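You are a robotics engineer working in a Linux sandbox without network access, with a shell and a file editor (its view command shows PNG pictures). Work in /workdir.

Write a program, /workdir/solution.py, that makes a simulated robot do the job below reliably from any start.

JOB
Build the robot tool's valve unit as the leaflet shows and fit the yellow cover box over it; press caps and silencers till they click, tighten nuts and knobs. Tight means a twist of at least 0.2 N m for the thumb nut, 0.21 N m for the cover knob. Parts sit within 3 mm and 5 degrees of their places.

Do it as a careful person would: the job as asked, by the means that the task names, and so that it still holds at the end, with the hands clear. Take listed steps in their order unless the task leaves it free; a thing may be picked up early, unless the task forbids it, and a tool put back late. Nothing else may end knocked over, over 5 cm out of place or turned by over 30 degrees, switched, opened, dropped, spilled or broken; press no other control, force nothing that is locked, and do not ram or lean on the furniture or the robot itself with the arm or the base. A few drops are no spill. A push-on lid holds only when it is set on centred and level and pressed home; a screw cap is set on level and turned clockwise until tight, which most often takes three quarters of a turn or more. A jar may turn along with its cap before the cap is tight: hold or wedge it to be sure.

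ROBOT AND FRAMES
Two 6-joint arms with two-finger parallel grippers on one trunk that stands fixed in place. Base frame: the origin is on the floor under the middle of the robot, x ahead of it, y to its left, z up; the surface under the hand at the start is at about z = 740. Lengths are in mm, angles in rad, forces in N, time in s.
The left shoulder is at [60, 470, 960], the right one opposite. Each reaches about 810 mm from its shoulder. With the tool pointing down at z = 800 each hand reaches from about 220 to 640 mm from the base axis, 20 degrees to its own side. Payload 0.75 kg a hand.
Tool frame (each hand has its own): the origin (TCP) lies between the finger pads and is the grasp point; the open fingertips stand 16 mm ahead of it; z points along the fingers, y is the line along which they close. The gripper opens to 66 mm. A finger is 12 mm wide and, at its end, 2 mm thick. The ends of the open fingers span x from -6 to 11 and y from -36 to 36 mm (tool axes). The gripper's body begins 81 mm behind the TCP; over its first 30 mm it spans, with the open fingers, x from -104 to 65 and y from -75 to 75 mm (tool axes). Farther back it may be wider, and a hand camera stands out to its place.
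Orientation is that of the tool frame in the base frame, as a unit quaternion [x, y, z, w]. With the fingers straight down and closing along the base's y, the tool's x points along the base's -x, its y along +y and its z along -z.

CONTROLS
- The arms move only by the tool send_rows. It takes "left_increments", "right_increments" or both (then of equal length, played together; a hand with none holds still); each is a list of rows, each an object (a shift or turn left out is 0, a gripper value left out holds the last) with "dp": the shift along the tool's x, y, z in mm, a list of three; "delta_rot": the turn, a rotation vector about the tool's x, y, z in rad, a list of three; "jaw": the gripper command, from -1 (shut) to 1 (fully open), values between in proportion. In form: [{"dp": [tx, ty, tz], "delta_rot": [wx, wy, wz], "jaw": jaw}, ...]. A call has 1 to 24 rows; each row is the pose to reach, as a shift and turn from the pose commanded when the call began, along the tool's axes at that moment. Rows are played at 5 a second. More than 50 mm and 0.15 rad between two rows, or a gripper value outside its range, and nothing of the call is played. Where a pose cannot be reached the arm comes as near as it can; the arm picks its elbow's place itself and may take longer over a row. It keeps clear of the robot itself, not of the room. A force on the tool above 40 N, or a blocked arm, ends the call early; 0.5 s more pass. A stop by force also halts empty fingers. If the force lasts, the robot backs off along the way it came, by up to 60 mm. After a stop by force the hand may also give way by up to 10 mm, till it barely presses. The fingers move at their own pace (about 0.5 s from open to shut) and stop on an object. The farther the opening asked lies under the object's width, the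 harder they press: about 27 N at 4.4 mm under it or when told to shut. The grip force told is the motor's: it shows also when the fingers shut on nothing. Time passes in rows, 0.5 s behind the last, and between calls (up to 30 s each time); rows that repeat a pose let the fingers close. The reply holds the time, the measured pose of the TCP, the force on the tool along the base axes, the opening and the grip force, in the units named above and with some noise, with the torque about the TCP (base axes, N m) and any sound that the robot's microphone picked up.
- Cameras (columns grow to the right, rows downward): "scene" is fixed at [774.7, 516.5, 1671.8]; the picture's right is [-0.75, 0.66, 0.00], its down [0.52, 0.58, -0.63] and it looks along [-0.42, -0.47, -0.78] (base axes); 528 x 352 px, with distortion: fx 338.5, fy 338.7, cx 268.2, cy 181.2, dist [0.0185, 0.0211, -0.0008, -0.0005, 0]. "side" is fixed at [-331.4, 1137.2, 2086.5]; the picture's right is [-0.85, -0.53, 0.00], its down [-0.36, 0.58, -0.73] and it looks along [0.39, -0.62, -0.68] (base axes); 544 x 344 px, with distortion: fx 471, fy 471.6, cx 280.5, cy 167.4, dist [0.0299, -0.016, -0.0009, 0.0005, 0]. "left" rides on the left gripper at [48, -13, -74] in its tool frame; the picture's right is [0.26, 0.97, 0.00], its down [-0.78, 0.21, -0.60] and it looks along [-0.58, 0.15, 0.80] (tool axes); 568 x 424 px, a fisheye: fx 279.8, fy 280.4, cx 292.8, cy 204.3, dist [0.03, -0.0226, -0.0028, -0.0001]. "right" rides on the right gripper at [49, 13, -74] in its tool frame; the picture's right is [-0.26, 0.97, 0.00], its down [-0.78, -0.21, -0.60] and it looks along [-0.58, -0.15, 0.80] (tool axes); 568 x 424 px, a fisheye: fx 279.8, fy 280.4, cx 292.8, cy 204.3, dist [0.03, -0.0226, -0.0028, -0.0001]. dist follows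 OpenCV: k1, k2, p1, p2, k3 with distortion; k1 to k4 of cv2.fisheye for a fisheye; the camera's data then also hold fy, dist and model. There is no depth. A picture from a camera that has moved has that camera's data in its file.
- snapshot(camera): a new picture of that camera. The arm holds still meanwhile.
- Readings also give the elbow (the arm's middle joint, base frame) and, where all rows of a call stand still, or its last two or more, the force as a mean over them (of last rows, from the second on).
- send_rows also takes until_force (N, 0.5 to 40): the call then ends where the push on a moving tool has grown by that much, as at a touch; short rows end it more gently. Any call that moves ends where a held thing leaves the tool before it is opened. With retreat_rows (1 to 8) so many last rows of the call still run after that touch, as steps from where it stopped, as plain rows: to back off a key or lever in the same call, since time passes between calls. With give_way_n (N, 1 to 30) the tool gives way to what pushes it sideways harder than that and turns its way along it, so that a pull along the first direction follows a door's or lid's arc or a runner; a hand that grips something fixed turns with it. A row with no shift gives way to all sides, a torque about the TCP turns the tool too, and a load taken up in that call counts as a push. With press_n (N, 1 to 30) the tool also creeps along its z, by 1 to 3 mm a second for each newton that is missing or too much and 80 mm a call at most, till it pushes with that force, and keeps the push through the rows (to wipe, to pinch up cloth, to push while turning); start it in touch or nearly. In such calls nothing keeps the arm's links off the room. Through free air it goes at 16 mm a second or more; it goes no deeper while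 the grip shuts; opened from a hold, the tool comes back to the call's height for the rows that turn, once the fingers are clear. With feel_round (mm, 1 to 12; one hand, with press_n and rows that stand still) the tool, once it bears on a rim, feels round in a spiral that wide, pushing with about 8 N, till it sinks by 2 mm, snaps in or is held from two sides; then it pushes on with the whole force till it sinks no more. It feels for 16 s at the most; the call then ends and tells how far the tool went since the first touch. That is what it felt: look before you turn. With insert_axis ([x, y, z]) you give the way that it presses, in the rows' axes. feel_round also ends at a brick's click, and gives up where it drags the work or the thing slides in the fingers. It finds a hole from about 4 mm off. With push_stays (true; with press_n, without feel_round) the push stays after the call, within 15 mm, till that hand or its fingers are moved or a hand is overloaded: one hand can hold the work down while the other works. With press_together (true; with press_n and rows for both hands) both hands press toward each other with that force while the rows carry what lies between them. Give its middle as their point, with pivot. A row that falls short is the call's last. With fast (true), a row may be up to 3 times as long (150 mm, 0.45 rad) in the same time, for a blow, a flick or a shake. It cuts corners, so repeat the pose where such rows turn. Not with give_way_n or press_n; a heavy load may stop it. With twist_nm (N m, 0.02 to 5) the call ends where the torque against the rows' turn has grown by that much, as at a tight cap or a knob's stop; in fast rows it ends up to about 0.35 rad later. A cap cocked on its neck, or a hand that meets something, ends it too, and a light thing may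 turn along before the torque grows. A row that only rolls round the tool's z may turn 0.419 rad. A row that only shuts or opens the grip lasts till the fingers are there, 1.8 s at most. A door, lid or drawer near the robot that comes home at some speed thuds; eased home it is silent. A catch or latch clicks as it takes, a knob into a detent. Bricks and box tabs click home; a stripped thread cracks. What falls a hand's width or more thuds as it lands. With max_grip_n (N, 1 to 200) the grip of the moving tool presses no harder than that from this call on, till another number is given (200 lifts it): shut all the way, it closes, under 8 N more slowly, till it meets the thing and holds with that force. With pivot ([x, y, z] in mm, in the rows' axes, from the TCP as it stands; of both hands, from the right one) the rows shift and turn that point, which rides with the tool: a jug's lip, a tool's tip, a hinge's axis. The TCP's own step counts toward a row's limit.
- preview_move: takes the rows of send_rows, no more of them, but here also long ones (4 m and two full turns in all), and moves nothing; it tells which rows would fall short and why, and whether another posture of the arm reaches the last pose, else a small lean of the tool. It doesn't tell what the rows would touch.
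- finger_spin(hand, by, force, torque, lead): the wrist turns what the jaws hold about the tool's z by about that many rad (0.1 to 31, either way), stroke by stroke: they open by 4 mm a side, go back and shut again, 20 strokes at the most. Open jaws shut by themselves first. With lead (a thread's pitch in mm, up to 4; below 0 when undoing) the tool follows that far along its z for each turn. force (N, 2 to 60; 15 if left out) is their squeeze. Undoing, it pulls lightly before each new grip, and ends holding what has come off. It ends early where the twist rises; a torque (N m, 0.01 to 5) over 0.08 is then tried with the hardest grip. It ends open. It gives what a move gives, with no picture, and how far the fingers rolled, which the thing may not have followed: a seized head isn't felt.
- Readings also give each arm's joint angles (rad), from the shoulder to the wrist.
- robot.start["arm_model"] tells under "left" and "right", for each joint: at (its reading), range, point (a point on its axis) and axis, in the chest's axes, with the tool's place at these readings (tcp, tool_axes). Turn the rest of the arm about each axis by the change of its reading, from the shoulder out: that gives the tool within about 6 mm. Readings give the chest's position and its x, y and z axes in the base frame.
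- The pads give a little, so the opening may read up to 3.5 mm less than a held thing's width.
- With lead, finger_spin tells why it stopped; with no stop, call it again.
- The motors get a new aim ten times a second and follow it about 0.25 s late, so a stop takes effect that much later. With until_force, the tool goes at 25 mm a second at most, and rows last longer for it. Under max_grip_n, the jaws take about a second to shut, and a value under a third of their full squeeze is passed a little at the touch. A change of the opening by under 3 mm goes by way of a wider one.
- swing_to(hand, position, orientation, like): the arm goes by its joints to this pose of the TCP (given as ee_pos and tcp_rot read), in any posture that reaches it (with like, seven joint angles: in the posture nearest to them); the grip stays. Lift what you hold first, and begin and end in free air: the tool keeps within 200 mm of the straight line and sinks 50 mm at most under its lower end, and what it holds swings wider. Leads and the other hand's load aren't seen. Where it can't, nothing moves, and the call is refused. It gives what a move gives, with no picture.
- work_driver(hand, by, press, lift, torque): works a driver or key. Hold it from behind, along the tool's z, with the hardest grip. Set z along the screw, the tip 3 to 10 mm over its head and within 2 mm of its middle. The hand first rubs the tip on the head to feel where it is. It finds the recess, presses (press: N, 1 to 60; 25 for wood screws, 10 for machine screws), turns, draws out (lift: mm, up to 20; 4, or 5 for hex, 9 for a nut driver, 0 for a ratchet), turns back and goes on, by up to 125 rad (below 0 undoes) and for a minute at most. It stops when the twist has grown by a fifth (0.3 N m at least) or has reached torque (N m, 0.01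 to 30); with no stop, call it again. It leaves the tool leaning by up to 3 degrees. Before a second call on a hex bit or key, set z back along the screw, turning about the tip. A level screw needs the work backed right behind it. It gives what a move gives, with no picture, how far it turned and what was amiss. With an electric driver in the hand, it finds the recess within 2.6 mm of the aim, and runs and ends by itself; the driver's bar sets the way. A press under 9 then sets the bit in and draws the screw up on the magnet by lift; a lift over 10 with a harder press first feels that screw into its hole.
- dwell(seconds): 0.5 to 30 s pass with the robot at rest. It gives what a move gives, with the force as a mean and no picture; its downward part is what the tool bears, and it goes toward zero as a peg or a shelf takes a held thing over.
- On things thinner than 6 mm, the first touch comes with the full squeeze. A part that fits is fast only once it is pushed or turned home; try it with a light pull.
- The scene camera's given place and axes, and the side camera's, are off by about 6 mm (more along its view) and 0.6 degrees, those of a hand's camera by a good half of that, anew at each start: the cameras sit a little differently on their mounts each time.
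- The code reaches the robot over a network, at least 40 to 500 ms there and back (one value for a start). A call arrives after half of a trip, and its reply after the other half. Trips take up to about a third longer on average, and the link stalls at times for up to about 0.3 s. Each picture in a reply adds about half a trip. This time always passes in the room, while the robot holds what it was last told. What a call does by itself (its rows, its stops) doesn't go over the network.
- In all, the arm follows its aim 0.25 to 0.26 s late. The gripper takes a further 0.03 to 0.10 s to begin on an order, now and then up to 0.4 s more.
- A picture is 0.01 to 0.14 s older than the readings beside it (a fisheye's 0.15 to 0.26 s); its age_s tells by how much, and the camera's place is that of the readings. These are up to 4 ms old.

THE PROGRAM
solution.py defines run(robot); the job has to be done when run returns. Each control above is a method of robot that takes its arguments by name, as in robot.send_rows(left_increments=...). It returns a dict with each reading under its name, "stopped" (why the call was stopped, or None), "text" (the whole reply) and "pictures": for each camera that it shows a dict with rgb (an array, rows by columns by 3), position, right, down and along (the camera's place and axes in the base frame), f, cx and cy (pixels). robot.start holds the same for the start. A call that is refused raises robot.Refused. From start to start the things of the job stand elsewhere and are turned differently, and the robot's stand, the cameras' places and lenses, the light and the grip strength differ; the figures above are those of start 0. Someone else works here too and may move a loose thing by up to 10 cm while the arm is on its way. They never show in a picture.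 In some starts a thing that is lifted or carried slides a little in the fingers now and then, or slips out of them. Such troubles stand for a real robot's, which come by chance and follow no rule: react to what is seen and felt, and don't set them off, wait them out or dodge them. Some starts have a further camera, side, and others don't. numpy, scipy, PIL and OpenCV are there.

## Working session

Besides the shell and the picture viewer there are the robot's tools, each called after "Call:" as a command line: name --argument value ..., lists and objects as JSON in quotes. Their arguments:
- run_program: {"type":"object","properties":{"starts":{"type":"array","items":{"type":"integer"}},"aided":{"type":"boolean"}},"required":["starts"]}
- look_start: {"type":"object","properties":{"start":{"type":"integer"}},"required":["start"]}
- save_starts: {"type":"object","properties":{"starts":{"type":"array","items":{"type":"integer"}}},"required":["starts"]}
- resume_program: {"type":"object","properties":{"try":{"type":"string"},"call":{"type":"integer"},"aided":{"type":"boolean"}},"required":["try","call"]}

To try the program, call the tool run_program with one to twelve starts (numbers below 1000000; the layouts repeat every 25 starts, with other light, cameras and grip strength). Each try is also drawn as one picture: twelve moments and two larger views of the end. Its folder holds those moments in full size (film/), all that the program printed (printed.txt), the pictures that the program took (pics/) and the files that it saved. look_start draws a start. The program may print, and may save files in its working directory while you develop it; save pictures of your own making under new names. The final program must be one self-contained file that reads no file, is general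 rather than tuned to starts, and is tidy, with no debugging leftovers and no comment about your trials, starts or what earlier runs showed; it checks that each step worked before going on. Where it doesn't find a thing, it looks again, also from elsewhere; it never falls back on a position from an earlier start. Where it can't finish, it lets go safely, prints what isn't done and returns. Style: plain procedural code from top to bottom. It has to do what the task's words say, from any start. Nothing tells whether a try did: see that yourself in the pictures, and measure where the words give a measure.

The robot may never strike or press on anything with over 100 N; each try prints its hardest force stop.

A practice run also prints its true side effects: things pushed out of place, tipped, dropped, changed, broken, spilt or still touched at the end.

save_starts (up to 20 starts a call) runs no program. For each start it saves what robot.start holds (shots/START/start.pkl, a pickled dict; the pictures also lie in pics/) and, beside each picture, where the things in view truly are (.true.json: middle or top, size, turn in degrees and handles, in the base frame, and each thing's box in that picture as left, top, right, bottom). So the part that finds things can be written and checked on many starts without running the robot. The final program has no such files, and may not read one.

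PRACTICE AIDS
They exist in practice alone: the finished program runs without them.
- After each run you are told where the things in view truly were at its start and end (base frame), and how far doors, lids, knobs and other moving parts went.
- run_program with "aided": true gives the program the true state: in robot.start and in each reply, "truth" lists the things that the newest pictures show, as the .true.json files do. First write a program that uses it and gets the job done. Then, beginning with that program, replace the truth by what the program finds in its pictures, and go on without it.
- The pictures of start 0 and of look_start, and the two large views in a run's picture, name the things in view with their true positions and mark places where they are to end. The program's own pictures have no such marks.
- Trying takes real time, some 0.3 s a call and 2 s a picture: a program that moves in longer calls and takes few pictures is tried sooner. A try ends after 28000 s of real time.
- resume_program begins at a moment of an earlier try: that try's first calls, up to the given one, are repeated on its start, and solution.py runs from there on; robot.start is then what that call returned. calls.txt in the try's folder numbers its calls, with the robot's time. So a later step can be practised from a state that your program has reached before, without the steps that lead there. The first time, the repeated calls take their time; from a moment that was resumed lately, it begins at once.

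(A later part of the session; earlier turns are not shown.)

```bash
cd /workdir; cat src/e_arm.py
```

```text
# ------------------------------------------------------------------ the arms' geometry and its calibration

HANDS, SIDE = ("left", "right"), dict(left=1, right=-1)
SHOULDER = dict(left=np.array([60.0, 470, 960]), right=np.array([60.0, -470, 960]))
UPPER_ARM, FOREARM, HAND_LENGTH = np.array([60.0, 0, 300]), 300.0, 199.7
JOINT_LOW = np.array([-2.6, -1.2, 0.36, -1.5, 0.12, -2.95])
JOINT_HIGH = np.array([2.6, 1.2217, 3.0, 1.5, 2.17, 2.95])
LONGEST_LEVER = 646.0

# What an arm's readings may be off by: six joints, the camera's shift and turn, the shoulder's shift and lean.
ERROR_SPREAD = np.array([1.0 * DEG] * 3 + [2.5 * DEG] * 3 + [2.0, 2.0, 3.0] + [0.35 * DEG] * 3 + [4.5, 2.5, 1.2] + [0.3 * DEG] * 2)


def other_hand(hand):
    return HANDS[hand == "left"]


def tool_at(hand, joints):
    """The tool's pose as the robot reads it at these joint angles."""
    upper = about(2, joints[..., 0]) @ about(1, joints[..., 1])
    fore = upper @ about(1, joints[..., 2])
    frames = np.zeros(joints.shape[:-1] + (4, 4))
    frames[..., :3, :3] = fore @ about(2, joints[..., 3]) @ about(1, joints[..., 4]) @ about(2, joints[..., 5])
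    frames[..., :3, 3] = SHOULDER[hand] + upper @ UPPER_ARM + FOREARM * fore[..., 2] + HAND_LENGTH * frames[..., :3, 2]
    frames[..., 3, 3] = 1
    return frames


def joints_at(hand, frames):
    """The joint angles for tool poses as read; too far away, the elbow comes out straight."""
    wrist = frames[..., :3, 3] - HAND_LENGTH * frames[..., :3, 2] - SHOULDER[hand]
    upper, crook = length(UPPER_ARM), np.arctan2(UPPER_ARM[0], UPPER_ARM[2])
    bend = np.arccos(np.clip(((wrist ** 2).sum(-1) - upper ** 2 - FOREARM ** 2) / (2 * upper * FOREARM), -1, 1))
    swing = np.arctan2(wrist[..., 1], wrist[..., 0])
    lean = (np.arctan2(np.hypot(wrist[..., 0], wrist[..., 1]), wrist[..., 2])
            - np.arctan2(FOREARM * np.sin(bend), upper + FOREARM * np.cos(bend)))
    rest = np.swapaxes(about(2, swing) @ about(1, lean + bend), -1, -2) @ frames[..., :3, :3]
    return np.stack([swing, lean - crook, bend + crook, np.arctan2(rest[..., 1, 2], rest[..., 0, 2]),
                     np.arccos(np.clip(rest[..., 2, 2], -1, 1)), np.arctan2(rest[..., 2, 1], -rest[..., 2, 0])], -1)


def stand_of(arm):
    shoulder, errors = SHOULDER[arm["hand"]], arm["errors"]
    return pose(shoulder + errors[12:15], (errors[15], errors[16], 0)) @ pose(-shoulder)


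def mount_of(arm):
    return arm["mount"] @ pose(arm["errors"][6:9], arm["errors"][9:12])


def tool_of(arm, joints=None):
    """Where the tool truly is, now or at these joint readings."""
    return stand_of(arm) @ tool_at(arm["hand"], (arm["joints"] if joints is None else joints) + arm["errors"][:6])


def joints_for(arm, frames):
    """The joint readings at which the tool truly has these poses."""
    return joints_at(arm["hand"], inverse(stand_of(arm)) @ np.asarray(frames)) - arm["errors"][:6]


def load_of(arm):
    return arm["held"]["kind"]["weight"] if arm["held"] else 0


def slack(arm, frames):
    """By how many rad tool poses keep off the nearest joint limit; below zero they are out of reach.

    A load needs a well bent elbow, else the joints' friction reads as a force that stops the arm,
    and it must stay near enough to the shoulder to be lifted.
    """
    joints = joints_for(arm, frames)
    straightest = JOINT_LOW[2] - min(arm["errors"][2], 0) + 0.12 * load_of(arm)
    free = np.minimum(np.minimum(joints - JOINT_LOW, JOINT_HIGH - joints).min(-1), joints[..., 2] - straightest)
    lever = np.linalg.norm(np.asarray(frames)[..., :2, 3] - SHOULDER[arm["hand"]][:2], axis=-1)
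    return np.minimum(free, (LONGEST_LEVER - lever) / 500) if load_of(arm) else free


def sighting(found, view, centre, floor):
    """What a fit says of the camera's pose, with its weight; centre is where the fit's leeway was set."""
    blur = np.diag(np.repeat(floor, 3) ** 2)
    return dict(joints=view["joints"], seen=inverse(view["pose"]) @ found["pose"] @ centre, centre=centre,
                weight=np.linalg.cholesky(np.linalg.inv(found["doubt"] + blur)))


def misfits(arm, place):
    """For each of an arm's sightings, how badly it agrees with the arm's errors and this place of the fixture."""
    mount = mount_of(arm)
    rows = [gaps(inverse(sight["centre"]) @ mount @ sight["seen"]) @ sight["weight"] for sight in arm["finger_sights"]]
    if arm["sights"]:
        joints, seen, weight = (np.array([sight[key] for sight in arm["sights"]]) for key in ("joints", "seen", "weight"))
        fixture = pose((place[0], place[1], TABLE_Z), Z * place[2]) @ arm["sights"][0]["centre"]
        rows += list(np.einsum("ni,nij->nj", gaps(inverse(fixture) @ tool_of(arm, joints) @ mount @ seen), weight))
    return np.reshape(rows, (-1, 6))


def calibrate(job):
    """Finds both arms' errors and the fixture's place from all sightings."""
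    size = len(ERROR_SPREAD)
    spread = np.concatenate([ERROR_SPREAD, ERROR_SPREAD, (40, 40, 0.12 * DEG)])
    expected = np.concatenate([np.zeros(2 * size), job["fixture_guess"][:2], [0]])
    values = np.concatenate([job["left"]["errors"], job["right"]["errors"], job["fixture"][:2, 3], turn_of(job["fixture"])[2:]])
    for tolerance in (1e3, 20, 5, 5):
        normal, pull = np.diag(spread ** -2.0), (values - expected) / spread ** 2
        for first, hand in zip((0, size), HANDS):
            own = np.r_[first:first + size, 2 * size:2 * size + 3]
            tried = np.array([misfits(dict(job[hand], errors=each[:size]), each[size:])
                              for each in np.vstack([values[own], values[own] + np.diag(spread[own] / 1000)])])
            weight = np.repeat(1 / (1 + (tried[0] ** 2).sum(1) / tolerance ** 2), 6)
            slope = (tried[1:] - tried[0]).reshape(size + 3, -1) * 1000 / spread[own, None]
            normal[np.ix_(own, own)] += (slope * weight) @ slope.T
            pull[own] += slope @ (weight * tried[0].ravel())
        values = values - np.linalg.solve(normal, pull)
    job["left"]["errors"], job["right"]["errors"] = values[:size], values[size:2 * size]
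    job["fixture"] = pose((values[-3], values[-2], TABLE_Z), Z * values[-1])


# ------------------------------------------------------------------ moving

OPEN = 66.0
STIFFNESS = np.array([250e3, 250e3, 250e3, 80e3, 80e3, 80e3])  # N mm per rad
OWN_WEIGHT = np.array([0, 10, 6, 1.6, 1.6, 0])  # N at the tool that would bend each joint as the arm's own weight does


class Slipped(Exception):
    """The part has left the fingers."""


def read_pose(reply, hand):
    return pose(reply[hand + "_ee_pos"], Rotation.from_quat(reply[hand + "_tcp_rot"]).as_matrix())


def camera_pose(picture):
    axes = np.array([picture["right"], picture["down"], picture["along"]]).T
    return pose(picture["position"], Rotation.from_matrix(axes).as_matrix())


def new_arm(start, hand):
    read = read_pose(start, hand)
    return dict(hand=hand, joints=joints_at(hand, read), command=joints_at(hand, read), unsure=1.0,
                errors=np.zeros(len(ERROR_SPREAD)), mount=inverse(read) @ camera_pose(start["pictures"][hand]),
                sights=[], finger_sights=[], opening=OPEN, width=OPEN, held=None, table=None, parked=False)


def joint_play(joints):
    """How far the command has to lead each joint before its friction yields."""
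    load = 0.55 * np.sin(joints[1] + 0.2) + 0.45 * np.sin(joints[1] + joints[2])
    return np.array([2.6, 3.5 + 11.5 * max(load, 0.2), 8.0, 3.3, 3.6, 3.2]) / 1000


def joint_give(arm, joints, push):
    """How far the command has to lead each joint for the tool to carry its load and push down with a force."""
    levers = (tool_at(arm["hand"], joints) - tool_at(arm["hand"], joints + 1e-4 * np.eye(6)))[:, 2, 3] / 1e-4
    return (push - OWN_WEIGHT - load_of(arm)) * levers / STIFFNESS


def send(job, arm, steps, **options):
    """Plays rows with one hand and notes where the arms have got to."""
    rows = [dict(dp=step[:3, 3].tolist(), delta_rot=turn_of(step).tolist(), jaw=2 * arm["opening"] / OPEN - 1) for step in steps]
    reply = job["robot"].send_rows(**{arm["hand"] + "_increments": rows}, **options)
    for hand in HANDS:
        job[hand].update(joints=joints_at(hand, read_pose(reply, hand)), width=reply[hand + "_width"])
    trace_call(job, arm, reply, options, len(rows))  # DEV
    reply["short"] = bool(reply["stopped"]) or "out of reach" in reply["text"]
    if reply["short"]:
        arm.update(command=arm["joints"] + (0 if reply["stopped"] else joint_give(arm, arm["joints"], 0)),
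                   unsure=0.5 if "torque grew" in reply["text"] else 5.0)
    if arm["held"] and arm["opening"] == 0 and arm["width"] < arm["held"]["width"] - 4.5:
        raise Slipped
    return reply


def set_fingers(job, arm, opening):
    arm["opening"] = opening
    arm["side"] = np.zeros(6)  # DEV
    send(job, arm, [np.eye(4)])


def rows_between(hand, start, aim, most_turn):
    """Joint angles from a start on to an aim, in steps that one row each can take."""
    for count in itertools.count(1):
        joints = np.linspace(start, aim, count + 1)
        frames = tool_at(hand, joints)
        steps = gaps(np.linalg.inv(frames[:-1]) @ frames[1:]).reshape(-1, 2, 3)
        if (np.linalg.norm(steps, axis=2) < (45, most_turn)).all() and abs(aim - start).max() < 0.7 * count:
            return list(joints[1:])


def play(job, arm, path, opening=None, push=None, **options):
    """Sends the tool along true poses, leading each joint by its play so that it keeps to them.

    push: with how many N it bears down, at all poses or at each. Without it the tool is taken to end in
    free air, and where the joints come to rest there tells how far the command has drifted.
    """
    hand, start = arm["hand"], arm["joints"]
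    goals = np.clip(np.unwrap(np.vstack([start, joints_for(arm, path)]), axis=0)[1:], JOINT_LOW - 0.03, JOINT_HIGH)
    arm["opening"] = arm["opening"] if opening is None else opening
    arm["goal"] = path[-1]  # DEV
    last, side, commands = start + joint_give(arm, start, 0), np.zeros(6), [arm["command"]]
    for joints, force in zip(goals, np.broadcast_to(0 if push is None else push, len(path))):
        bent = joints + joint_give(arm, joints, force)
        side, last = np.clip(side + (bent - last) / 0.001, -1, 1), bent
        commands += rows_between(hand, commands[-1], bent + side * joint_play(joints), 0.38 if options.get("fast") else 0.135)
    text = ""
    for first in range(0, len(commands) - 1, 24):
        some = np.array(commands[first:first + 25])
        arm["command"] = some[-1]
        arm["side"] = side * (push is None) * (first + 25 >= len(commands))  # DEV
        reply = send(job, arm, inverse(tool_at(hand, some[0])) @ tool_at(hand, some[1:]), **options)
        text += reply["text"]
        if reply["short"]:
            return dict(reply, text=text)
    arm["unsure"] += 0.03 + (length(goals[-1] - start) / 0.6) ** 2
    if push is None:
        arm["unsure"] /= 1 + arm["unsure"]
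        arm["command"] = arm["command"] - arm["unsure"] * np.clip(goals[-1] - arm["joints"], -0.06, 0.06) * (abs(side) > 0.9)
    return dict(reply, text=text)


def between(arm, start, goal, pace=32.0):
    """Poses on the way to a goal, with all joints turning evenly."""
    ends = joints_for(arm, [start, goal])
    fine = tool_of(arm, np.linspace(*ends, 21))
    steps = gaps(np.linalg.inv(fine[:-1]) @ fine[1:]).reshape(-1, 2, 3)
    count = int(20 * (np.linalg.norm(steps, axis=2) / (pace, 0.11)).max()) + 1
    return list(tool_of(arm, np.linspace(*ends, count + 1)[1:]))


def straight(start, goal, pace):
    """Poses on the straight line to a goal nearby."""
    shift, turn = goal[:3, 3] - start[:3, 3], turn_of(goal @ inverse(start))
    count = int(max(length(shift) / pace, length(turn) / 0.08)) + 1
    return [shifted(turned(start, share * turn, start[:3, 3]), share * shift) for share in np.arange(1, count + 1) / count]


def within_reach(arm, frame, margin=0.04):
    """The pose drawn in or pushed out as far as it takes to be reached."""
    out = unit((frame[:3, 3] - SHOULDER[arm["hand"]]) * (1, 1, 0))
    shifts = sorted(range(-200, 120, 8), key=abs)
    frames = np.array([shifted(frame, out * shift) for shift in shifts])
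    return frames[np.argmax(np.minimum(slack(arm, frames), margin))]


def table_span(job):
    return np.maximum(job["fixture"][:2, 3] + TABLE_SPAN, (185, -np.inf))


def look(job, arm):
    """A new picture of a hand's camera, placed by the calibration."""
    picture = job["robot"].snapshot(camera=arm["hand"])["pictures"][arm["hand"]]
    arm["joints"] = joints_at(arm["hand"], camera_pose(picture) @ inverse(arm["mount"]))
    view = make_view(picture, tool_of(arm) @ mount_of(arm), table_span(job), arm["table"])
    view.update(joints=arm["joints"], hand=arm["hand"], width=arm["width"], other_joints=job[other_hand(arm["hand"])]["joints"])
    arm["table"] = view["table"]
    trace_picture(job, arm, picture, view)  # DEV
    return view


def own_fingers(job, view):
    return fingers(round(view["width"])), view["pose"] @ inverse(mount_of(job[view["hand"]]))
```

```bash
cd /workdir; cat src/f_plan.py src/g_survey.py
```

```text
# ------------------------------------------------------------------ keeping clear of things

MAP_LOW, MAP_SHAPE = np.array([40.0, -790]), (900, 1580)
MARGINS = (0, 1, 2, 4, 7, 12, 18)
PARKED = dict(left=tool_pose((290, 500, 1010)), right=tool_pose((290, -500, 1010)))


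def scene_of(job, *without):
    """Everything that stands on the table, as (model, pose)."""
    scene = [(FIXTURE, job["fixture"])] + job["others"]
    return scene + [(part["kind"]["model"], part["pose"]) for part in job["parts"] if not any(part is one for one in without)]


def height_map(scene):
    """For every square mm of the table, how high a point must be to keep each of the margins."""
    top = np.zeros(MAP_SHAPE, np.int16)
    for model, frame in scene:
        for piece in model:
            corners = carry(frame, piece["corners"])[:, :2] - MAP_LOW
            low, high = np.clip([corners.min(0), corners.max(0) + 1], 0, MAP_SHAPE).astype(int)
            cells = np.moveaxis(np.mgrid[low[0]:high[0], low[1]:high[1]], 0, -1) + MAP_LOW
            normals = piece["planes"][:, :3] @ frame[:3, :3].T
            rise = np.where(abs(normals[:, 2]) < 1e-6, 1e-6, normals[:, 2])
            heights = (normals @ frame[:3, 3] - piece["planes"][:, 3] - cells @ normals[:, :2].T) / rise - TABLE_Z
            roof, floor = heights[..., rise > 0].min(-1), heights[..., rise < 0].max(-1)
            patch = top[low[0]:high[0], low[1]:high[1]]
            patch[:] = np.maximum(patch, np.where(roof >= floor, 4 * roof, 0))
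    levels = []
    for margin in range(MARGINS[-1] + 1):
        if margin in MARGINS:
            levels.append(top + (2 if margin < 10 else 4) * margin)
        top = cv2.dilate(top, cv2.getStructuringElement(cv2.MORPH_RECT if margin % 2 else cv2.MORPH_CROSS, (3, 3)))
    return np.array(levels)


def room(heights, points):
    """For sets of points (set, xyz, point): the widest of the margins that all of a set keep; -1 where one touches."""
    row, column = (np.clip(points[:, k] - float(MAP_LOW[k] - 0.5), 0, MAP_SHAPE[k] - 1).astype(np.int32) for k in (0, 1))
    cells, rises, flat = row * MAP_SHAPE[1] + column, 4 * (points[:, 2] - TABLE_Z), heights.reshape(len(MARGINS), -1)
    near = np.nonzero(flat[-1].take(cells) > rises)
    kept = np.full(len(points), len(MARGINS))
    np.minimum.at(kept, near[0], (flat.take(cells[near], 1) <= rises[near]).sum(0))
    return np.array((-1,) + MARGINS)[kept]


def hand_room(arm, heights, frames, opening, load=np.zeros((0, 3)), thinning=1):
    """The margin that hand, forearm and load keep at each of these tool poses."""
    own = np.float32(np.concatenate([hand_points(round(opening))[::thinning], load]).T)
    around = np.array([(0, 0, -40), (25, 25, -30), (25, -25, -30), (-25, 25, -30), (-25, -25, -30)])
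    joints = joints_at(arm["hand"], frames)
    along = (about(2, joints[:, 0]) @ about(1, joints[:, 1] + joints[:, 2]))[..., 2:]
    forearm = frames[:, :3, 3:] - HAND_LENGTH * frames[:, :3, 2:3] - along * np.arange(0, 240, 15)
    found = [np.zeros(0)]
    for first in range(0, len(frames), 30 * thinning):
        some = slice(first, first + 30 * thinning)
        hand = np.float32(frames[some, :3, :3]) @ own + np.float32(frames[some, :3, 3:])
        found.append(room(heights, np.concatenate([hand] + [np.float32(forearm[some] + step[:, None]) for step in around], 2)))
    return np.concatenate(found)


def route(arm, heights, goal, lowest=0):
    """A way to a pose: up, across as low as is safe, and down. None where there is none."""
    held, opening, load = arm["held"], OPEN, np.zeros((0, 3))
    if held:
        opening, load = arm["width"], carry(held["in_hand"], np.concatenate([held["kind"]["skin"]["points"], held["kind"]["corners"]]))
        load = np.concatenate([load, load - 0.15 * np.ptp(held["kind"]["corners"][:, 2]) * held["in_hand"][:3, 2]])
    start, best = tool_of(arm), (0, None)
    for level in range(max(lowest, 790), 1100, 30):
        high = [within_reach(arm, shifted(end, Z * (level - end[2, 3]))) if level > end[2, 3] + 8 else end for end in (start, goal)]
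        across = between(arm, *high)
        up = straight(start, high[0], 25) + [high[0]] if high[0] is not start else []
        down = [high[1]] + straight(high[1], goal, 25) if high[1] is not goal else []
        path = np.array(up + across + down)
        slanted = [step for step in up + down if min(length(step[:2, 3] - end[:2, 3]) for end in (start, goal)) > 6]
        margin = hand_room(arm, heights, np.array(between(arm, *high, 14) + slanted), opening, load).min()
        if slack(arm, path).min() > min(0.005, slack(arm, start)) and margin > best[0]:
            best = (margin, list(path))
        if best[0] == MARGINS[-1]:
            break
    return best[1]


def whole_arm(arm, joints):
    upper, shoulder = about(2, joints[0]) @ about(1, joints[1]), SHOULDER[arm["hand"]]
    return [(UPPER_LIMB, pose(shoulder, upper)), (LOWER_LIMB, pose(shoulder + upper @ UPPER_ARM, upper @ about(1, joints[2]))),
            (WHOLE_HAND, tool_of(arm, joints))]


def heights_for(job, arm):
    """The height map of all that an arm has to keep clear of, the other arm too."""
    other = job[other_hand(arm["hand"])]
    return height_map(scene_of(job, arm["held"]) + ([] if other["parked"] else whole_arm(other, other["joints"])))


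def travel(job, arm, goal, opening=None):
    """Takes the tool to a pose over the top of everything, the other arm out of the way; returns whether it got there."""
    other = job[other_hand(arm["hand"])]
    if not other["parked"] and goal is not PARKED[arm["hand"]] and not other["held"]:
        travel(job, other, PARKED[other["hand"]])
    heights = heights_for(job, arm)
    for lowest in (0, 0, 970, 1030):
        path = route(arm, heights, goal, lowest)
        if path is None:
            say("no route", goal[:3, 3])  # DEV
            return False
        arm["parked"] = False
        if not play(job, arm, path + path[-1:], opening)["stopped"] and length(tool_of(arm)[:3, 3] - goal[:3, 3]) < 25:
            arm["parked"] = goal is PARKED[arm["hand"]]
            return True
    return False


# ------------------------------------------------------------------ choosing grips

ROOM_COST = np.array([np.inf, 6.0, 2.5, 1.2, 0.5, 0.2, 0.0, 0.0])
TAKING, LEAVING = (16, 9), (10, 5)
REGRIP_COST = 5.0


def rise_for(kind, frame, tool):
    """How far above a grip the tool stops to look."""
    return max(carry(frame, kind["corners"])[:, 2].max() + 18 - carry(tool, (3, 0, 16))[2], 35)


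def grip_costs(arm, heights, kind, frame, fitting=False, thinning=1, yaws=24):
    """For each grip on a part at this pose: the least cost, and the tool pose, opening and stroke that go with it."""
    arm, turns = dict(arm, held=dict(kind=kind)), turns_round(yaws) if kind["round"] else kind["turns"]
    tools = frame @ turns @ np.array([grip["tool"] for grip in kind["grips"]])[:, None]
    above = tools + np.outer((0, 0, kind["approach"] if fitting else 50, 0), (0, 0, 0, 1))
    free, joints = np.minimum(slack(arm, tools), slack(arm, above)), joints_for(arm, above)
    lean, askew = np.arccos(np.clip(-tools[..., 2, 2], -1, 1)), abs(tools[..., 2, 1])
    allowed = [[grip["fits"] or not fitting] for grip in kind["grips"]] & (free > 0.03 * fitting) & (askew < 0.7) & (lean < 68 * DEG)
    costs = np.where(allowed, (1 + 1.8 * fitting) * (lean / (40 * DEG)) ** 2, np.inf)
    costs += 3 * askew + 8 * np.maximum(0.15 - free, 0) + 4 * (free < 0.03) + (3 + kind["weight"]) * np.maximum(0.9 + 0.07 * kind["weight"] - joints[..., 2], 0)
    widths = np.array([grip["width"] for grip in kind["grips"]])[:, None] + np.zeros(costs.shape)
    extra, openings, strokes = np.full(costs.shape, np.inf), np.zeros(costs.shape), np.zeros(costs.shape)
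    for rank, spare in enumerate(LEAVING if fitting else TAKING):
        for width in np.unique(widths):
            some = np.isfinite(costs) & (widths == width) & (extra > 0.6 * rank)
            opening = min(width + spare, OPEN)
            margins = hand_room(arm, heights, tools[some], opening, thinning=thinning)
            tight = ROOM_COST[np.searchsorted((-1,) + MARGINS, margins)] + 0.6 * rank
            openings[some] = np.where(tight < extra[some], opening, openings[some])
            extra[some] = np.minimum(tight, extra[some])
    if fitting and kind["fixing"] == "screw":
        usable = unbroken = (free > 0.12) & (joints[..., 2] > 0.8) & (extra < 1.5)
        for step in range(1, len(turns)):
            unbroken = unbroken & np.roll(usable, step, 1)
            strokes += unbroken * 2 * np.pi / len(turns)
        costs += np.where(strokes > 0.5, 10 / (strokes + 1e-9), np.inf)
    else:
        costs += 0.15 * abs(joints[..., 5])
    each, best = np.arange(len(costs)), np.argmin(costs + extra, 1)
    found = dict(cost=costs + extra, tool=tools, opening=openings, stroke=strokes, lean=lean, roll=joints[..., 5])
    return {key: values[each, best] for key, values in found.items()}


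def grips_at(job, heights, kind, frame, fitting=False, thinning=1):
    """grip_costs for both hands; where a round part is hard to get at, more finely."""
    for yaws in (24, 72):
        both = [grip_costs(job[hand], heights, kind, frame, fitting, thinning, yaws) for hand in HANDS]
        if min(each["cost"].min() for each in both) < 4 or thinning > 1 or fitting or not kind["round"]:
            break
    return dict({key: np.array([each[key] for each in both]) for key in both[0]}, frame=frame, rough=thinning > 1)


def carrying_costs(kind, source, ends):
    """What each grip costs at each end; a heavy part also swings out of level when a leaning hand rolls on the way."""
    costs, rolls = (np.array([end[key] for end in ends]) for key in ("cost", "roll"))
    return costs + 6 * kind["weight"] * source["lean"] * (1 - np.cos((rolls - source["roll"]) / 2))


def free_spots(heights, part):
    """Poses in which a part could rest on open table, upright or as it lies now, where both arms reach well."""
    kind = part["kind"]
    open_table = cv2.distanceTransform((heights[0] == 0).astype(np.uint8), cv2.DIST_L2, 3)
    spots = np.mgrid[220:620:10, -430:500:10].reshape(2, -1).T
    far = np.max([np.linalg.norm(spots - SHOULDER[hand][:2], axis=1) for hand in HANDS], 0)
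    handy = np.minimum(open_table[tuple((spots - MAP_LOW).astype(int).T)], 60) - 0.12 * np.maximum(far, 560)
    choices = [(np.eye(4), [0] if kind["round"] else np.arange(0, 360 / len(kind["turns"]), 30))]
    lying = [rest for rest in kind["rests"] if abs(rest[2, 2]) < 0.2]
    if lying and part["pose"][2, 2] < 0.9:
        choices.append((max(lying, key=lambda rest: rest[2, :3] @ part["pose"][2, :3]), np.arange(0, 360, 30)))
    frames = []
    for rest, yaws in choices:
        for yaw in yaws:
            frame = spin(Z, yaw * DEG) @ rest
            foot = (carry(frame, kind["skin"]["points"])[:, :2] + (spots - MAP_LOW)[:, None]).astype(np.int32)
            merit = np.where(open_table[foot[..., 0], foot[..., 1]].min(1) > 12, handy, -np.inf)
            for _ in range(max(4, 12 // len(yaws))):
                if np.isfinite(merit.max()):
                    spot = spots[np.argmax(merit)]
                    frames.append(shifted(frame, (*spot, TABLE_Z)))
                    merit[np.linalg.norm(spots - spot, axis=1) < 55] = -np.inf
    return frames


def plan_move(job, part, seat, regrips=True, aside=False, coming=()):
    """The best next move for a part: straight to its seat, or to a spot from which new grips get it there.

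    coming: what will stand on the table before the part is taken again.
    """
    kind, heights = part["kind"], height_map(scene_of(job, part))
    holding = np.array([[job[hand]["held"] is part] for hand in HANDS])
    if holding.any():
        kind = dict(kind, grips=kind["grips"] + [dict(tool=inverse(part["in_hand"]), width=part["width"], cost=0.0, fits=True)])
    own = np.array([grip["cost"] for grip in kind["grips"]])
    source = grips_at(job, heights, kind, part["pose"])
    heights = np.maximum(heights, height_map(coming)) if coming else heights
    ends = [grips_at(job, heights, kind, job["fixture"] @ seat, True)]
    taking = source["cost"] + own + [[0.3 * job[hand]["parked"]] for hand in HANDS]
    if holding.any():
        taking = np.where(holding & (np.arange(len(own)) == len(own) - 1), 0, np.inf)
    if aside or regrips and (taking + carrying_costs(kind, source, ends)).min() > taking.min() + ends[0]["cost"].min() + REGRIP_COST + 1:
        ends += [grips_at(job, heights, kind, spot, thinning=13) for spot in free_spots(heights, part)]
    while True:
        steps = np.array([(end["cost"] + own + carrying_costs(kind, end, ends)).min((1, 2)) for end in ends]) + REGRIP_COST
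        onward = np.r_[0, steps[1:, 0]]
        for _ in range(2):
            onward = np.minimum(onward, (steps + onward).min(1))
        onward[0] = np.inf if aside else 0
        total = taking + carrying_costs(kind, source, ends) + onward[:, None, None]
        end, hand, grip = np.unravel_index(np.argmin(total), total.shape)
        if not ends[end]["rough"]:
            break
        ends[end] = grips_at(job, heights, kind, ends[end]["frame"])
    held = part["in_hand"] if holding.any() else inverse(source["tool"][hand, grip]) @ part["pose"]
    return dict(cost=total.min(), arm=job[HANDS[hand]], part=part, grip=inverse(held), width=kind["grips"][grip]["width"],
                origin=part["pose"], final=end == 0, opening=source["opening"][hand, grip], seat=ends[end]["tool"][hand, grip] @ held,
                release=ends[end]["opening"][hand, grip], stroke=ends[end]["stroke"][hand, grip],
                least=(taking.min(1), ends[0]["cost"].min(1)),  # DEV
                )


def best_move(job, kind, seat):
    """The cheapest move towards a seat among the loose parts of a kind, or None."""
    parts = [part for part in job["parts"] if part["kind"] is kind and not part["placed"]]
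    for regrips, limit in ((False, REGRIP_COST + 2), (True, np.inf)):
        moves = [move for move in (plan_move(job, part, seat, regrips) for part in parts) if move["cost"] < limit]
        if moves:
            return min(moves, key=lambda each: each["cost"])
    return None


def clearing_moves(job, kind):
    """Moves that take later parts out of this step's way, and from where this step's parts would bar the way to them."""
    later = [part for part in job["parts"] if NAMES.index(part["kind"]["name"]) > NAMES.index(kind["name"])]
    fitted, halt = [(kind["model"], job["fixture"] @ seat) for seat in kind["seats"]], []
    if kind is COVER:
        move = best_move(dict(job, parts=[part for part in job["parts"] if part["kind"] is not KNOB]), kind, kind["seats"][0])
        halt = [(kind["model"], move["seat"])] if move else []
    for part in later:
        if length((part["pose"] - job["fixture"])[:2, 3]) < 270 or halt:
            heights = height_map(scene_of(job, part))
            then = grips_at(job, np.maximum(heights, height_map(fitted)), part["kind"], part["pose"])["cost"].min()
            barred = then > 4 and then > grips_at(job, heights, part["kind"], part["pose"])["cost"].min() + 2
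            if barred or room(height_map(halt), carry(part["pose"], part["kind"]["corners"] + 30 * Z).T[None])[0] < MARGINS[-1]:
                seat = part["kind"]["seats"][0]
                yield plan_move(job, part, seat, aside=True, coming=fitted + halt), seat

# ------------------------------------------------------------------ finding the fixture

FIXTURE_CENTRE = pose((0, 0, 45))


def guess_fixture(pictures):
    """The fixture's rough place, from where any of the cameras sees blue on the table."""
    grid = np.moveaxis(np.mgrid[200:700:4, -450:450:4, 760:761], 0, -1)[:, :, 0].astype(float)
    seen = np.zeros(grid.shape[:2], np.float32)
    for picture in pictures:
        pixels = project(lens(picture, camera_pose(picture)), grid).astype(np.float32)
        red, green, blue = np.moveaxis(cv2.remap(picture["rgb"], pixels, None, cv2.INTER_LINEAR).astype(float), -1, 0)
        seen[(blue > 1.25 * red) & (blue > 1.1 * green) & (blue > 40)] = 1
    share = cv2.blur(seen, (67, 51), borderType=cv2.BORDER_CONSTANT)
    return grid[share >= 0.97 * share.max()].mean(0)


def fit_roughly(view, model, frame, around, centre, prior, reach):
    """Like fit, for a model that may lie many pixels off."""
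    shift, _ = best_shift(view, model, frame, around, reach)
    pixel = project(view, carry(frame, centre))
    aimed = turned(frame, np.cross(rays(view, pixel), rays(view, pixel + shift)), view["pose"][:3, 3])
    return fit(view, model, aimed, around, prior, (12, 7, 3.5, 2), frame)


def sight_fingers(job, view):
    """Learns how the camera sits on the hand from the fingers' outlines."""
    arm = job[view["hand"]]
    model, tool = own_fingers(job, view)
    centre = pose(carry(inverse(tool), view["pose"][:3, 3]))
    prior = leeway(tool @ centre, 4.0, 0.5 * DEG)
    best = dict(share=0.0)
    for start in itertools.product((0, -3, 3), (0,), (0, -3, 3)):
        found = fit_roughly(view, model, tool @ pose(start), [], (0, 0, -15), prior, 24)
        best = max(best, found, key=lambda each: each["share"])
        if best["share"] > 0.75:
            break
    say("fingers", best["share"], best["count"], gaps(inverse(tool @ centre) @ best["pose"] @ centre))  # DEV
    if best["share"] > 0.6:
        arm["finger_sights"].append(sighting(best, view, centre, (0.5, 0.15 * DEG)))


def sight_fixture(job, view):
    """Adds the fixture, as this picture shows it, to the calibration; returns whether it was found."""
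    arm = job[view["hand"]]
    found = fit_roughly(view, FIXTURE, job["fixture"], [own_fingers(job, view)], (0, 0, 30),
                        leeway(job["fixture"] @ FIXTURE_CENTRE, 25, 4 * DEG), 21 if arm["sights"] else 54)
    say("fixture", found["share"], found["count"], gaps(inverse(job["fixture"] @ FIXTURE_CENTRE) @ found["pose"] @ FIXTURE_CENTRE) / [1, 1, 1, DEG, DEG, DEG])  # DEV
    if found["share"] < 0.55 or found["count"] < 200:
        return False
    arm["sights"].append(sighting(found, view, FIXTURE_CENTRE, (0.25, 0.05 * DEG)))
    calibrate(job)
    return True


def aimed_at(arm, target, distance, yaw, tilt, slant=0.3):
    """The tool pose that shows a point at a distance, slant rad from the tool's z, in the clear above the fingers."""
    turn = tool_pose((0, 0, 0), yaw, tilt)
    eye = arm["mount"][:3, 3]
    way = Z * np.cos(slant) - unit(eye * (1, 1, 0)) * np.sin(slant)
    return shifted(turn, target - carry(turn, eye + distance * way))


def bearing(arm, point):
    """The direction from the shoulder to a point."""
    out = point - SHOULDER[arm["hand"]]
    return np.arctan2(out[1], out[0])


def calibration_tour(job, arm):
    """Looks at the fixture from several sides, since only that shows the offsets of the joints."""
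    views = []
    for yaw, tilt, distance in ((0, -8, 370), (20, 0, 320), (90, -5, 290), (100, 20, 300), (20, 30, 320), (-60, 15, 290)):
        middle = carry(job["fixture"], (0, 0, 40))
        goal = aimed_at(arm, middle, distance, bearing(arm, middle) + SIDE[arm["hand"]] * yaw * DEG, tilt * DEG, 0.27)
        if travel(job, arm, within_reach(arm, goal)):
            views.append(look(job, arm))
            if len(arm["finger_sights"]) < 2:
                sight_fingers(job, views[-1])
            sight_fixture(job, views[-1])
    return views


SURVEY = dict(left=((110, 190), (110, 460), (-40, 520), (-40, 280), (-190, 150), (-190, 420)),
              right=((110, -110), (90, -350), (-190, -350), (-190, -100)))


def survey_tour(job, arm, height=1010, yaw=0.0):
    """Pictures of this arm's half of the table."""
    views = []
    for offset in SURVEY[arm["hand"]]:
        x, y = np.maximum(job["fixture"][:2, 3] + offset, (235, -np.inf))
        if travel(job, arm, within_reach(arm, tool_pose((x, y, height), yaw))):
            views.append(look(job, arm))
            if in_picture(views[-1], project(views[-1], job["fixture"][:3, 3]), 20):
                sight_fixture(job, views[-1])
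    return views


def placed_anew(job, views):
    """The views with their cameras where the latest calibration puts them."""
    for view in views:
        arm = job[view["hand"]]
        view.update(pose=tool_of(arm, view["joints"]) @ mount_of(arm), span=table_span(job))
    return views
```

```bash
cd /workdir; cat src/h_find.py
```

```text
# ------------------------------------------------------------------ finding things by their colours

GRAIN, FLOOR_STEP, SINK = 3, 4.0, 0.02


def expect(job, view, scene):
    """Notes in a view, at a coarse grain, the depth and paint of the robot and of the things already known."""
    arm, other = job[view["hand"]], job[other_hand(view["hand"])]
    pixels = np.moveaxis(np.mgrid[0:view["rgb"].shape[1]:GRAIN, 0:view["rgb"].shape[0]:GRAIN], 0, -1)
    view["ways"] = np.float32(rays(view, pixels))
    robot = [own_fingers(job, view)] + whole_arm(arm, view["joints"])[:2] + whole_arm(other, view["other_joints"])
    depth, paint, _ = trace(view, robot, view["ways"].reshape(-1, 3))
    hidden = np.isfinite(depth).reshape(pixels.shape[:2]) | ~in_picture(view, pixels)
    view["depth"] = np.where(cv2.dilate(np.uint8(hidden), np.ones((3, 3), np.uint8)), np.float32(0), np.float32(np.inf))
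    view["paint"] = np.uint8(paint).reshape(hidden.shape)
    expect_also(view, scene)


def in_front(view, model, frame):
    """The coarse pixels in which a thing would hide what is expected, with its depth and paint there."""
    corners = unit(carry(frame, np.concatenate([piece["corners"] for piece in model])) - view["pose"][:3, 3])
    middle = unit(corners.mean(0))
    near = np.nonzero(view["ways"] @ np.float32(middle) > (corners @ middle).min() - 0.001)
    depth, paint, _ = trace(view, [(model, frame)], view["ways"][near])
    nearer = depth < view["depth"][near]
    return (near[0][nearer], near[1][nearer]), depth[nearer], paint[nearer]


def expect_also(view, scene):
    for model, frame in scene:
        pixels, depth, paint = in_front(view, model, frame)
        view["depth"][pixels], view["paint"][pixels] = depth, OTHER if model is LEAFLET else paint


def support(views, model, frame):
    """How much the pictures speak for a thing at a pose, and how many pixels of it they show."""
    total = area = 0.0
    for view in views:
        pixels, _, paint = in_front(view, model, frame)
        cells = view["cell"][GRAIN * pixels[1], GRAIN * pixels[0]]
        total += GRAIN ** 2 * (ODDS[cells, paint] - ODDS[cells, view["paint"][pixels]]).sum()
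        area += GRAIN ** 2 * len(paint)
    return dict(total=total, area=area)


def sample(view, points):
    """For points in the room: their colour cells, the odds of what was expected there, and how many pixels a square mm takes."""
    pixels, out = project(view, points), points - view["pose"][:3, 3]
    coarse = tuple(np.clip(pixels[..., k] / GRAIN + 0.5, 0, view["depth"].shape[k] - 1).astype(int) for k in (0, 1))
    square, cells = np.einsum("...i,...i", out, out), cells_at(view, pixels)
    return cells, ODDS[cells, view["paint"][coarse]], (square < (view["depth"][coarse] + 3) ** 2) * view["focal"][0] ** 2 / square


def evidence(views, surface, frames):
    """A quick estimate of the support for each of several poses that lie close together."""
    normals = surface["normals"] @ frames[0, :3, :3].T
    paints = np.where((surface["paints"] == METAL) & (normals[:, 2] < 0.6), MIRROR, surface["paints"])
    total = np.zeros(len(frames))
    for view in views:
        facing = (normals * unit(view["pose"][:3, 3] - carry(frames[0], surface["points"]))).sum(1)
        front = facing > 0.05
        cells, expected, scale = sample(view, surface["points"][front] @ frames[:, :3, :3].transpose(0, 2, 1) + frames[:, None, :3, 3])
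        total += (scale * (ODDS[cells, paints[front]] - expected)) @ (surface["areas"] * facing)[front]
    return total


def ground_of(job):
    """The height of what a falling thing would land on, for every square mm."""
    heights = height_map([(model, frame) for model, frame in scene_of(job) if model is not ROBOT_BASE])[0]
    return TABLE_Z + cv2.erode(heights, np.ones((5, 5), np.uint8)) / 4


def ground_under(ground, points):
    return ground[tuple(np.clip(points[..., k] - MAP_LOW[k] + 0.5, 0, MAP_SHAPE[k] - 1).astype(int) for k in (0, 1))]


def laid(ground, surface, frames):
    """The poses raised or lowered till the surface touches the ground."""
    points = surface["points"] @ frames[:, :3, :3].transpose(0, 2, 1) + frames[:, None, :3, 3]
    return frames - np.multiply.outer((points[..., 2] - ground_under(ground, points)).min(1), np.outer((0, 0, 1, 0), (0, 0, 0, 1)))


def climb(views, surface, frame, steps, axes=(Z,), ground=None):
    """Shifts a pose and turns it about some axes, by ever finer steps, to where the evidence is best. On a ground it tends to lie low."""
    centre = surface["points"].mean(0)
    reach = np.linalg.norm(surface["points"] - centre, axis=1).max()
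    moves = np.array([(x, y, 0, 0, 0, 0) for x in (0, -1, 1) for y in (0, -1, 1)] + [(0, 0, 0, *(sign * axis / reach)) for axis in axes for sign in (1, -1)])
    for step in steps:
        for _ in range(16):
            frames = np.array([shifted(turned(frame, move[3:], carry(frame, centre)), move[:3]) for move in moves * step])
            frames = frames if ground is None else laid(ground, surface, frames)
            merits, lift = evidence(views, surface, frames), frames[:, 2] @ np.append(centre, 1)
            best = np.argmax(merits - SINK * abs(merits[0]) * (lift - lift[0]))
            frame = frames[best]
            if best == 0:
                break
    return frame


def likely_poses(views, kind, rest, count, ground=None):
    """The poses on the table, or on a ground above it, at which all pictures show a kind's paints instead of what was expected."""
    low, high = views[0]["span"]
    grid = np.moveaxis(np.mgrid[low[0]:high[0]:FLOOR_STEP, low[1]:high[1]:FLOOR_STEP], 0, -1)
    shown = kind["skin"]["areas"] * np.maximum(kind["skin"]["normals"] @ rest[2, :3] + 0.15, 0)
    middle = np.average(carry(rest, kind["skin"]["points"]), 0, shown)
    points = np.dstack([grid, middle[2] + (np.full(grid.shape[:2], TABLE_Z) if ground is None else ground_under(ground, grid))])
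    odds = ODDS[:, np.bincount(kind["skin"]["paints"], shown, OTHER + 1) > 0.25 * shown.sum()].max(1)
    total, area = np.zeros((2,) + grid.shape[:2], np.float32)
    for view in views:
        near = np.linalg.norm(grid - view["pose"][:2, 3], axis=-1) < 420
        cells, expected, scale = sample(view, points[near])
        total[near] += scale * (odds[cells] - expected)
        area[near] += scale
    half = np.sqrt(3 * np.average((carry(rest, kind["skin"]["points"]) - middle) ** 2, 0, shown))[:2]
    steps = 1 if kind["round"] and rest[2, 2] > 0.9 else int(max(12, 2.5 * half.max() / half.min()))
    reach = int(length(half) / FLOOR_STEP) + 1
    around = np.moveaxis(np.mgrid[-reach:reach + 1, -reach:reach + 1], 0, -1) * FLOOR_STEP
    prints = [np.clip((half - abs(around @ turn[:2, :2])) / FLOOR_STEP + 0.5, 0, 1).prod(-1)
              for turn in about(2, np.arange(steps) * np.pi / steps)]
    merits = np.array([cv2.filter2D(total / (area + 0.3), -1, each / each.sum(), borderType=cv2.BORDER_CONSTANT) for each in prints])
    merit, frames = merits.max(0), []
    while len(frames) < count and merit.max() > 0.25:
        cell = np.unravel_index(np.argmax(merit), merit.shape)
        yaw = np.argmax(merits[:, cell[0], cell[1]]) * np.pi / steps
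        frames.append(pose(points[cell], Z * yaw) @ pose(-middle) @ rest)
        merit[(abs((grid - grid[cell]) @ about(2, yaw)[:2, :2]) < half + 10).all(-1)] = 0
    return frames


def showing(views, kind, frame):
    """The few views that show most of a part."""
    areas = np.array([sample(view, carry(frame, kind["skin"]["points"][::5]))[2].mean() for view in views])
    return [views[k] for k in np.argsort(-areas)[:6] if areas[k] > 0.15 * areas.max()]


def upward(surface, frame):
    return {key: values[surface["normals"] @ frame[2, :3] > 0.4] for key, values in surface.items()}


def settled(views, kind, frame):
    """The best pose near a likely one, tried at all turns and both ways round."""
    views, turning = showing(views, kind, frame), len(kind["turns"]) < 24 or frame[2, 2] < 0.9
    if frame[2, 2] < 0.9:
        top = upward(kind["skin"], frame)
        middle = carry(frame, top["points"].mean(0))
        frames = np.array([shifted(turned(frame, Z * yaw * DEG, middle), (x, y, 0))
                           for yaw in range(0, 360, 15) for x in (0, -6, 6) for y in (0, -6, 6)])
        frame = frames[np.argmax(evidence(views, top, frames))]
    tries = [climb(views, kind["skin"], frame, (3, 1.5, 0.7), [Z] * turning)]
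    if len(kind["turns"]) == 1 and frame[2, 2] > 0.9:
        flipped = turned(tries[0], Z * np.pi, carry(tries[0], kind["middle"]))
        tries += [flipped, climb(views, kind["skin"], flipped, (3, 1.5, 0.7))]
        tries.append(turned(tries[2], Z * np.pi, carry(tries[2], kind["middle"])))
    tries = [dict(support(views, kind["model"], frame), pose=frame) for frame in tries]
    return dict(max(tries, key=lambda each: each["total"]), kind=kind, views=views, uneven=False, placed=False,
                tries=tries,  # DEV
                )


def middle_of(part):
    return carry(part["pose"], part["kind"]["middle"])


def resting_leeway(part, shift, rise, turn):
    """How a part may be off as it rests: it keeps its height and tilt unless it lies on something."""
    kind, frame = part["kind"], part["pose"]
    tilt, rise = (0.4 * DEG, rise) if not part["uneven"] else (4 * DEG, 3)
    turning = len(kind["turns"]) < 24 or frame[2, 2] < 0.9
    return leeway(pose(middle_of(part)), (shift, shift, rise), (tilt, tilt, turn if turning else 0.001))


def polished(job, views, part):
    """A part with its pose made finer by the edges that several views show, the share of them that were found, and each view's fit."""
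    frame, prior = part["pose"], resting_leeway(part, 5, 0.1, 8 * DEG)
    fits = [fit(view, part["kind"]["model"], frame, [own_fingers(job, view)] + scene_of(job), prior, (7, 3.5, 2)) for view in views]
    weights, pull = np.diag(prior["spread"] ** -2.0), np.zeros(6)
    for found in fits:
        if found["share"] > 0.55:
            weight = np.linalg.inv(found["doubt"] + np.diag([0.7] * 3 + [0.3 * DEG] * 3) ** 2)
            weights, pull = weights + weight, pull + weight @ gaps(inverse(prior["frame"]) @ found["pose"] @ inverse(frame) @ prior["frame"])
    change = np.linalg.solve(weights, pull) * (1 if part["uneven"] else np.array([1, 1, 0, 0, 0, 1]))
    return dict(part, pose=shifted(turned(frame, change[3:], prior["frame"][:3, 3]), change[:3]), fits=fits,
                share=np.average([found["share"] for found in fits], weights=[found["edge_count"] + 0.1 for found in fits]))


def missing(job, kind):
    return len(kind["seats"]) - sum(part["kind"] is kind for part in job["parts"])


def worth(find):
    """A find's support, less where its edges do not show, as with a shadow."""
    return find["total"] * min(find.get("share", 1) / 0.65, 1) ** 2


def add_part(job, find):
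    job["parts"].append({key: find[key] for key in ("kind", "pose", "uneven", "placed")})
    job["parts"][-1].update(total=find["total"], area=find["area"], rivals="share %.2f" % find["share"])  # DEV
    return job["parts"][-1]


def find_parts(job, views, kinds):
    """Adds the missing parts of these kinds to the job, the best seen first; each explains away its own pixels."""
    finds = [settled(views, kind, frame) for kind in kinds if missing(job, kind) for rest in kind["rests"]
             for frame in likely_poses(views, kind, rest, sum(missing(job, each) for each in kinds) + 2)]
    while finds := [find for find in finds if missing(job, find["kind"]) and worth(find) > 0.5 * find["area"] + 30]:
        best = max(finds, key=worth)
        if "share" not in best:
            best.update(polished(job, best["views"][:4], best))
            continue
        found = [(best["kind"]["model"], add_part(job, best)["pose"])]
        if best["kind"] is BAR and not any(model is BAR_REST for model, _ in job["others"]):
            job["others"].append((BAR_REST, best["pose"]))
            found.append(job["others"][-1])
        for view in views:
            expect_also(view, found)
        finds = [find for find in finds if length(middle_of(find) - middle_of(best)) > 16]
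        for find in finds:
            if length(middle_of(find) - middle_of(best)) < 250:
                find.update(support(find["views"], find["kind"]["model"], find["pose"]))


def fallen_finds(views, ground, kind):
    """Rough finds of a part that may lie on anything in any way, the best first and one for each place."""
    finds = []
    for rest in [np.eye(4)] + kind["lying"]:
        for frame in likely_poses(views, kind, rest, 3, ground):
            near = showing(views, kind, frame)
            frame = climb(near, kind["skin"], frame, (3, 1.5), (X, Y, Z), ground)
            finds.append(dict(support(near, kind["model"], frame), kind=kind, pose=frame))
    finds = sorted((find for find in finds if find["total"] > 0.3 * find["area"] + 15), key=worth, reverse=True)
    return [find for rank, find in enumerate(finds) if all(length(middle_of(find) - middle_of(each)) > 30 for each in finds[:rank])]


def fallen_pose(job, views, ground, rough, seat):
    """How a roughly found part lies, from close views: flat on one of its sides, leaning on something, or on the seat it was meant for."""
    kind, middle, guesses = rough["kind"], middle_of(rough), []
    rugged = np.ptp(ground_under(ground, 1.2 * (carry(rough["pose"], kind["skin"]["points"]) - middle) + middle)) > 2
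    for rest in [np.eye(4)] + kind["lying"]:
        yaws = np.arange(0, 360, 360 if len(kind["turns"]) == 24 and abs(rest[2, 2]) > 0.9 else 12) * DEG
        tries = [laid(ground, kind["skin"], np.array([pose(middle + (x, y, 0), Z * yaw) @ pose(-carry(rest, kind["middle"])) @ rest
                                                       for x in (0, -5, 5) for y in (0, -5, 5)])) for yaw in yaws]
        merits = np.array([evidence(views, kind["skin"], each) for each in tries])
        for _ in range(1 + (len(yaws) > 1)):
            yaw, place = np.unravel_index(np.argmax(merits), merits.shape)
            merits[np.cos(yaws - yaws[yaw]) > 0.3] = -np.inf
            guesses.append((climb(views, kind["skin"], tries[yaw][place], (3, 1.5, 0.7), (Z,), ground), False))
            if rugged:
                guesses.append((climb(views, kind["skin"], guesses[-1][0], (3, 1.5, 0.7), (X, Y, Z), ground), True))
    if length((middle - seat[:3, 3])[:2]) < 25:
        guesses += [(shifted(seat, Z * height), True) for height in np.linspace(0, kind["entry"], 3)]
    finds = [polished(job, views, dict(kind=kind, pose=frame, uneven=uneven, placed=False)) for frame, uneven in guesses]
    for find in finds:
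        backing = [support([view], kind["model"], found["pose"]) for view, found in zip(views, find["fits"])]
        find.update({key: sum(each[key] for each in backing) for key in ("total", "area")})
    fallen_pose.finds = finds  # DEV
    return max(finds, key=lambda each: each["total"] * (1 + each["share"] - 0.05 * each["uneven"] + 0.03 * each["pose"][2, 2]))


def find_fittings(job, views):
    """Finds the edge of the robot's own base, the white rack beside the fixture and the leaflet behind it."""
    fits = [fit(view, ROBOT_BASE[:1], np.eye(4), [own_fingers(job, view)], leeway(np.eye(4), (8, 0.01, 0.01), 1e-4), (14, 7, 3, 2))
            for view in views if view["pose"][0, 3] < 290]
    job["others"] = [(ROBOT_BASE, pose(X * np.median([each["pose"][0, 3] for each in fits if each["share"] > 0.6 and each["count"] > 30] or [0])))]
    say("base", job["others"][0][1][0, 3])  # DEV
    for view in views:
        expect(job, view, scene_of(job))
    for model, offset, spacing in ((RACK, (93.5, 300, 0), 7), (LEAFLET, (265, -20, 0), 16)):
        found = climb(views, upward(skin(model, spacing), np.eye(4)), job["fixture"] @ pose(offset), (24, 12, 6, 3, 1.5))
        say("fitting", gaps(inverse(job["fixture"]) @ found)[[0, 1, 5]] / [1, 1, DEG])  # DEV
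        job["others"].append((model, found))
        for view in views:
            expect_also(view, job["others"][-1:])


FAMILIES = ((COVER,), (BAR,), (BLOCK, VALVE), (NUT, SILENCER, CAP), (COIL, KNOB))
```

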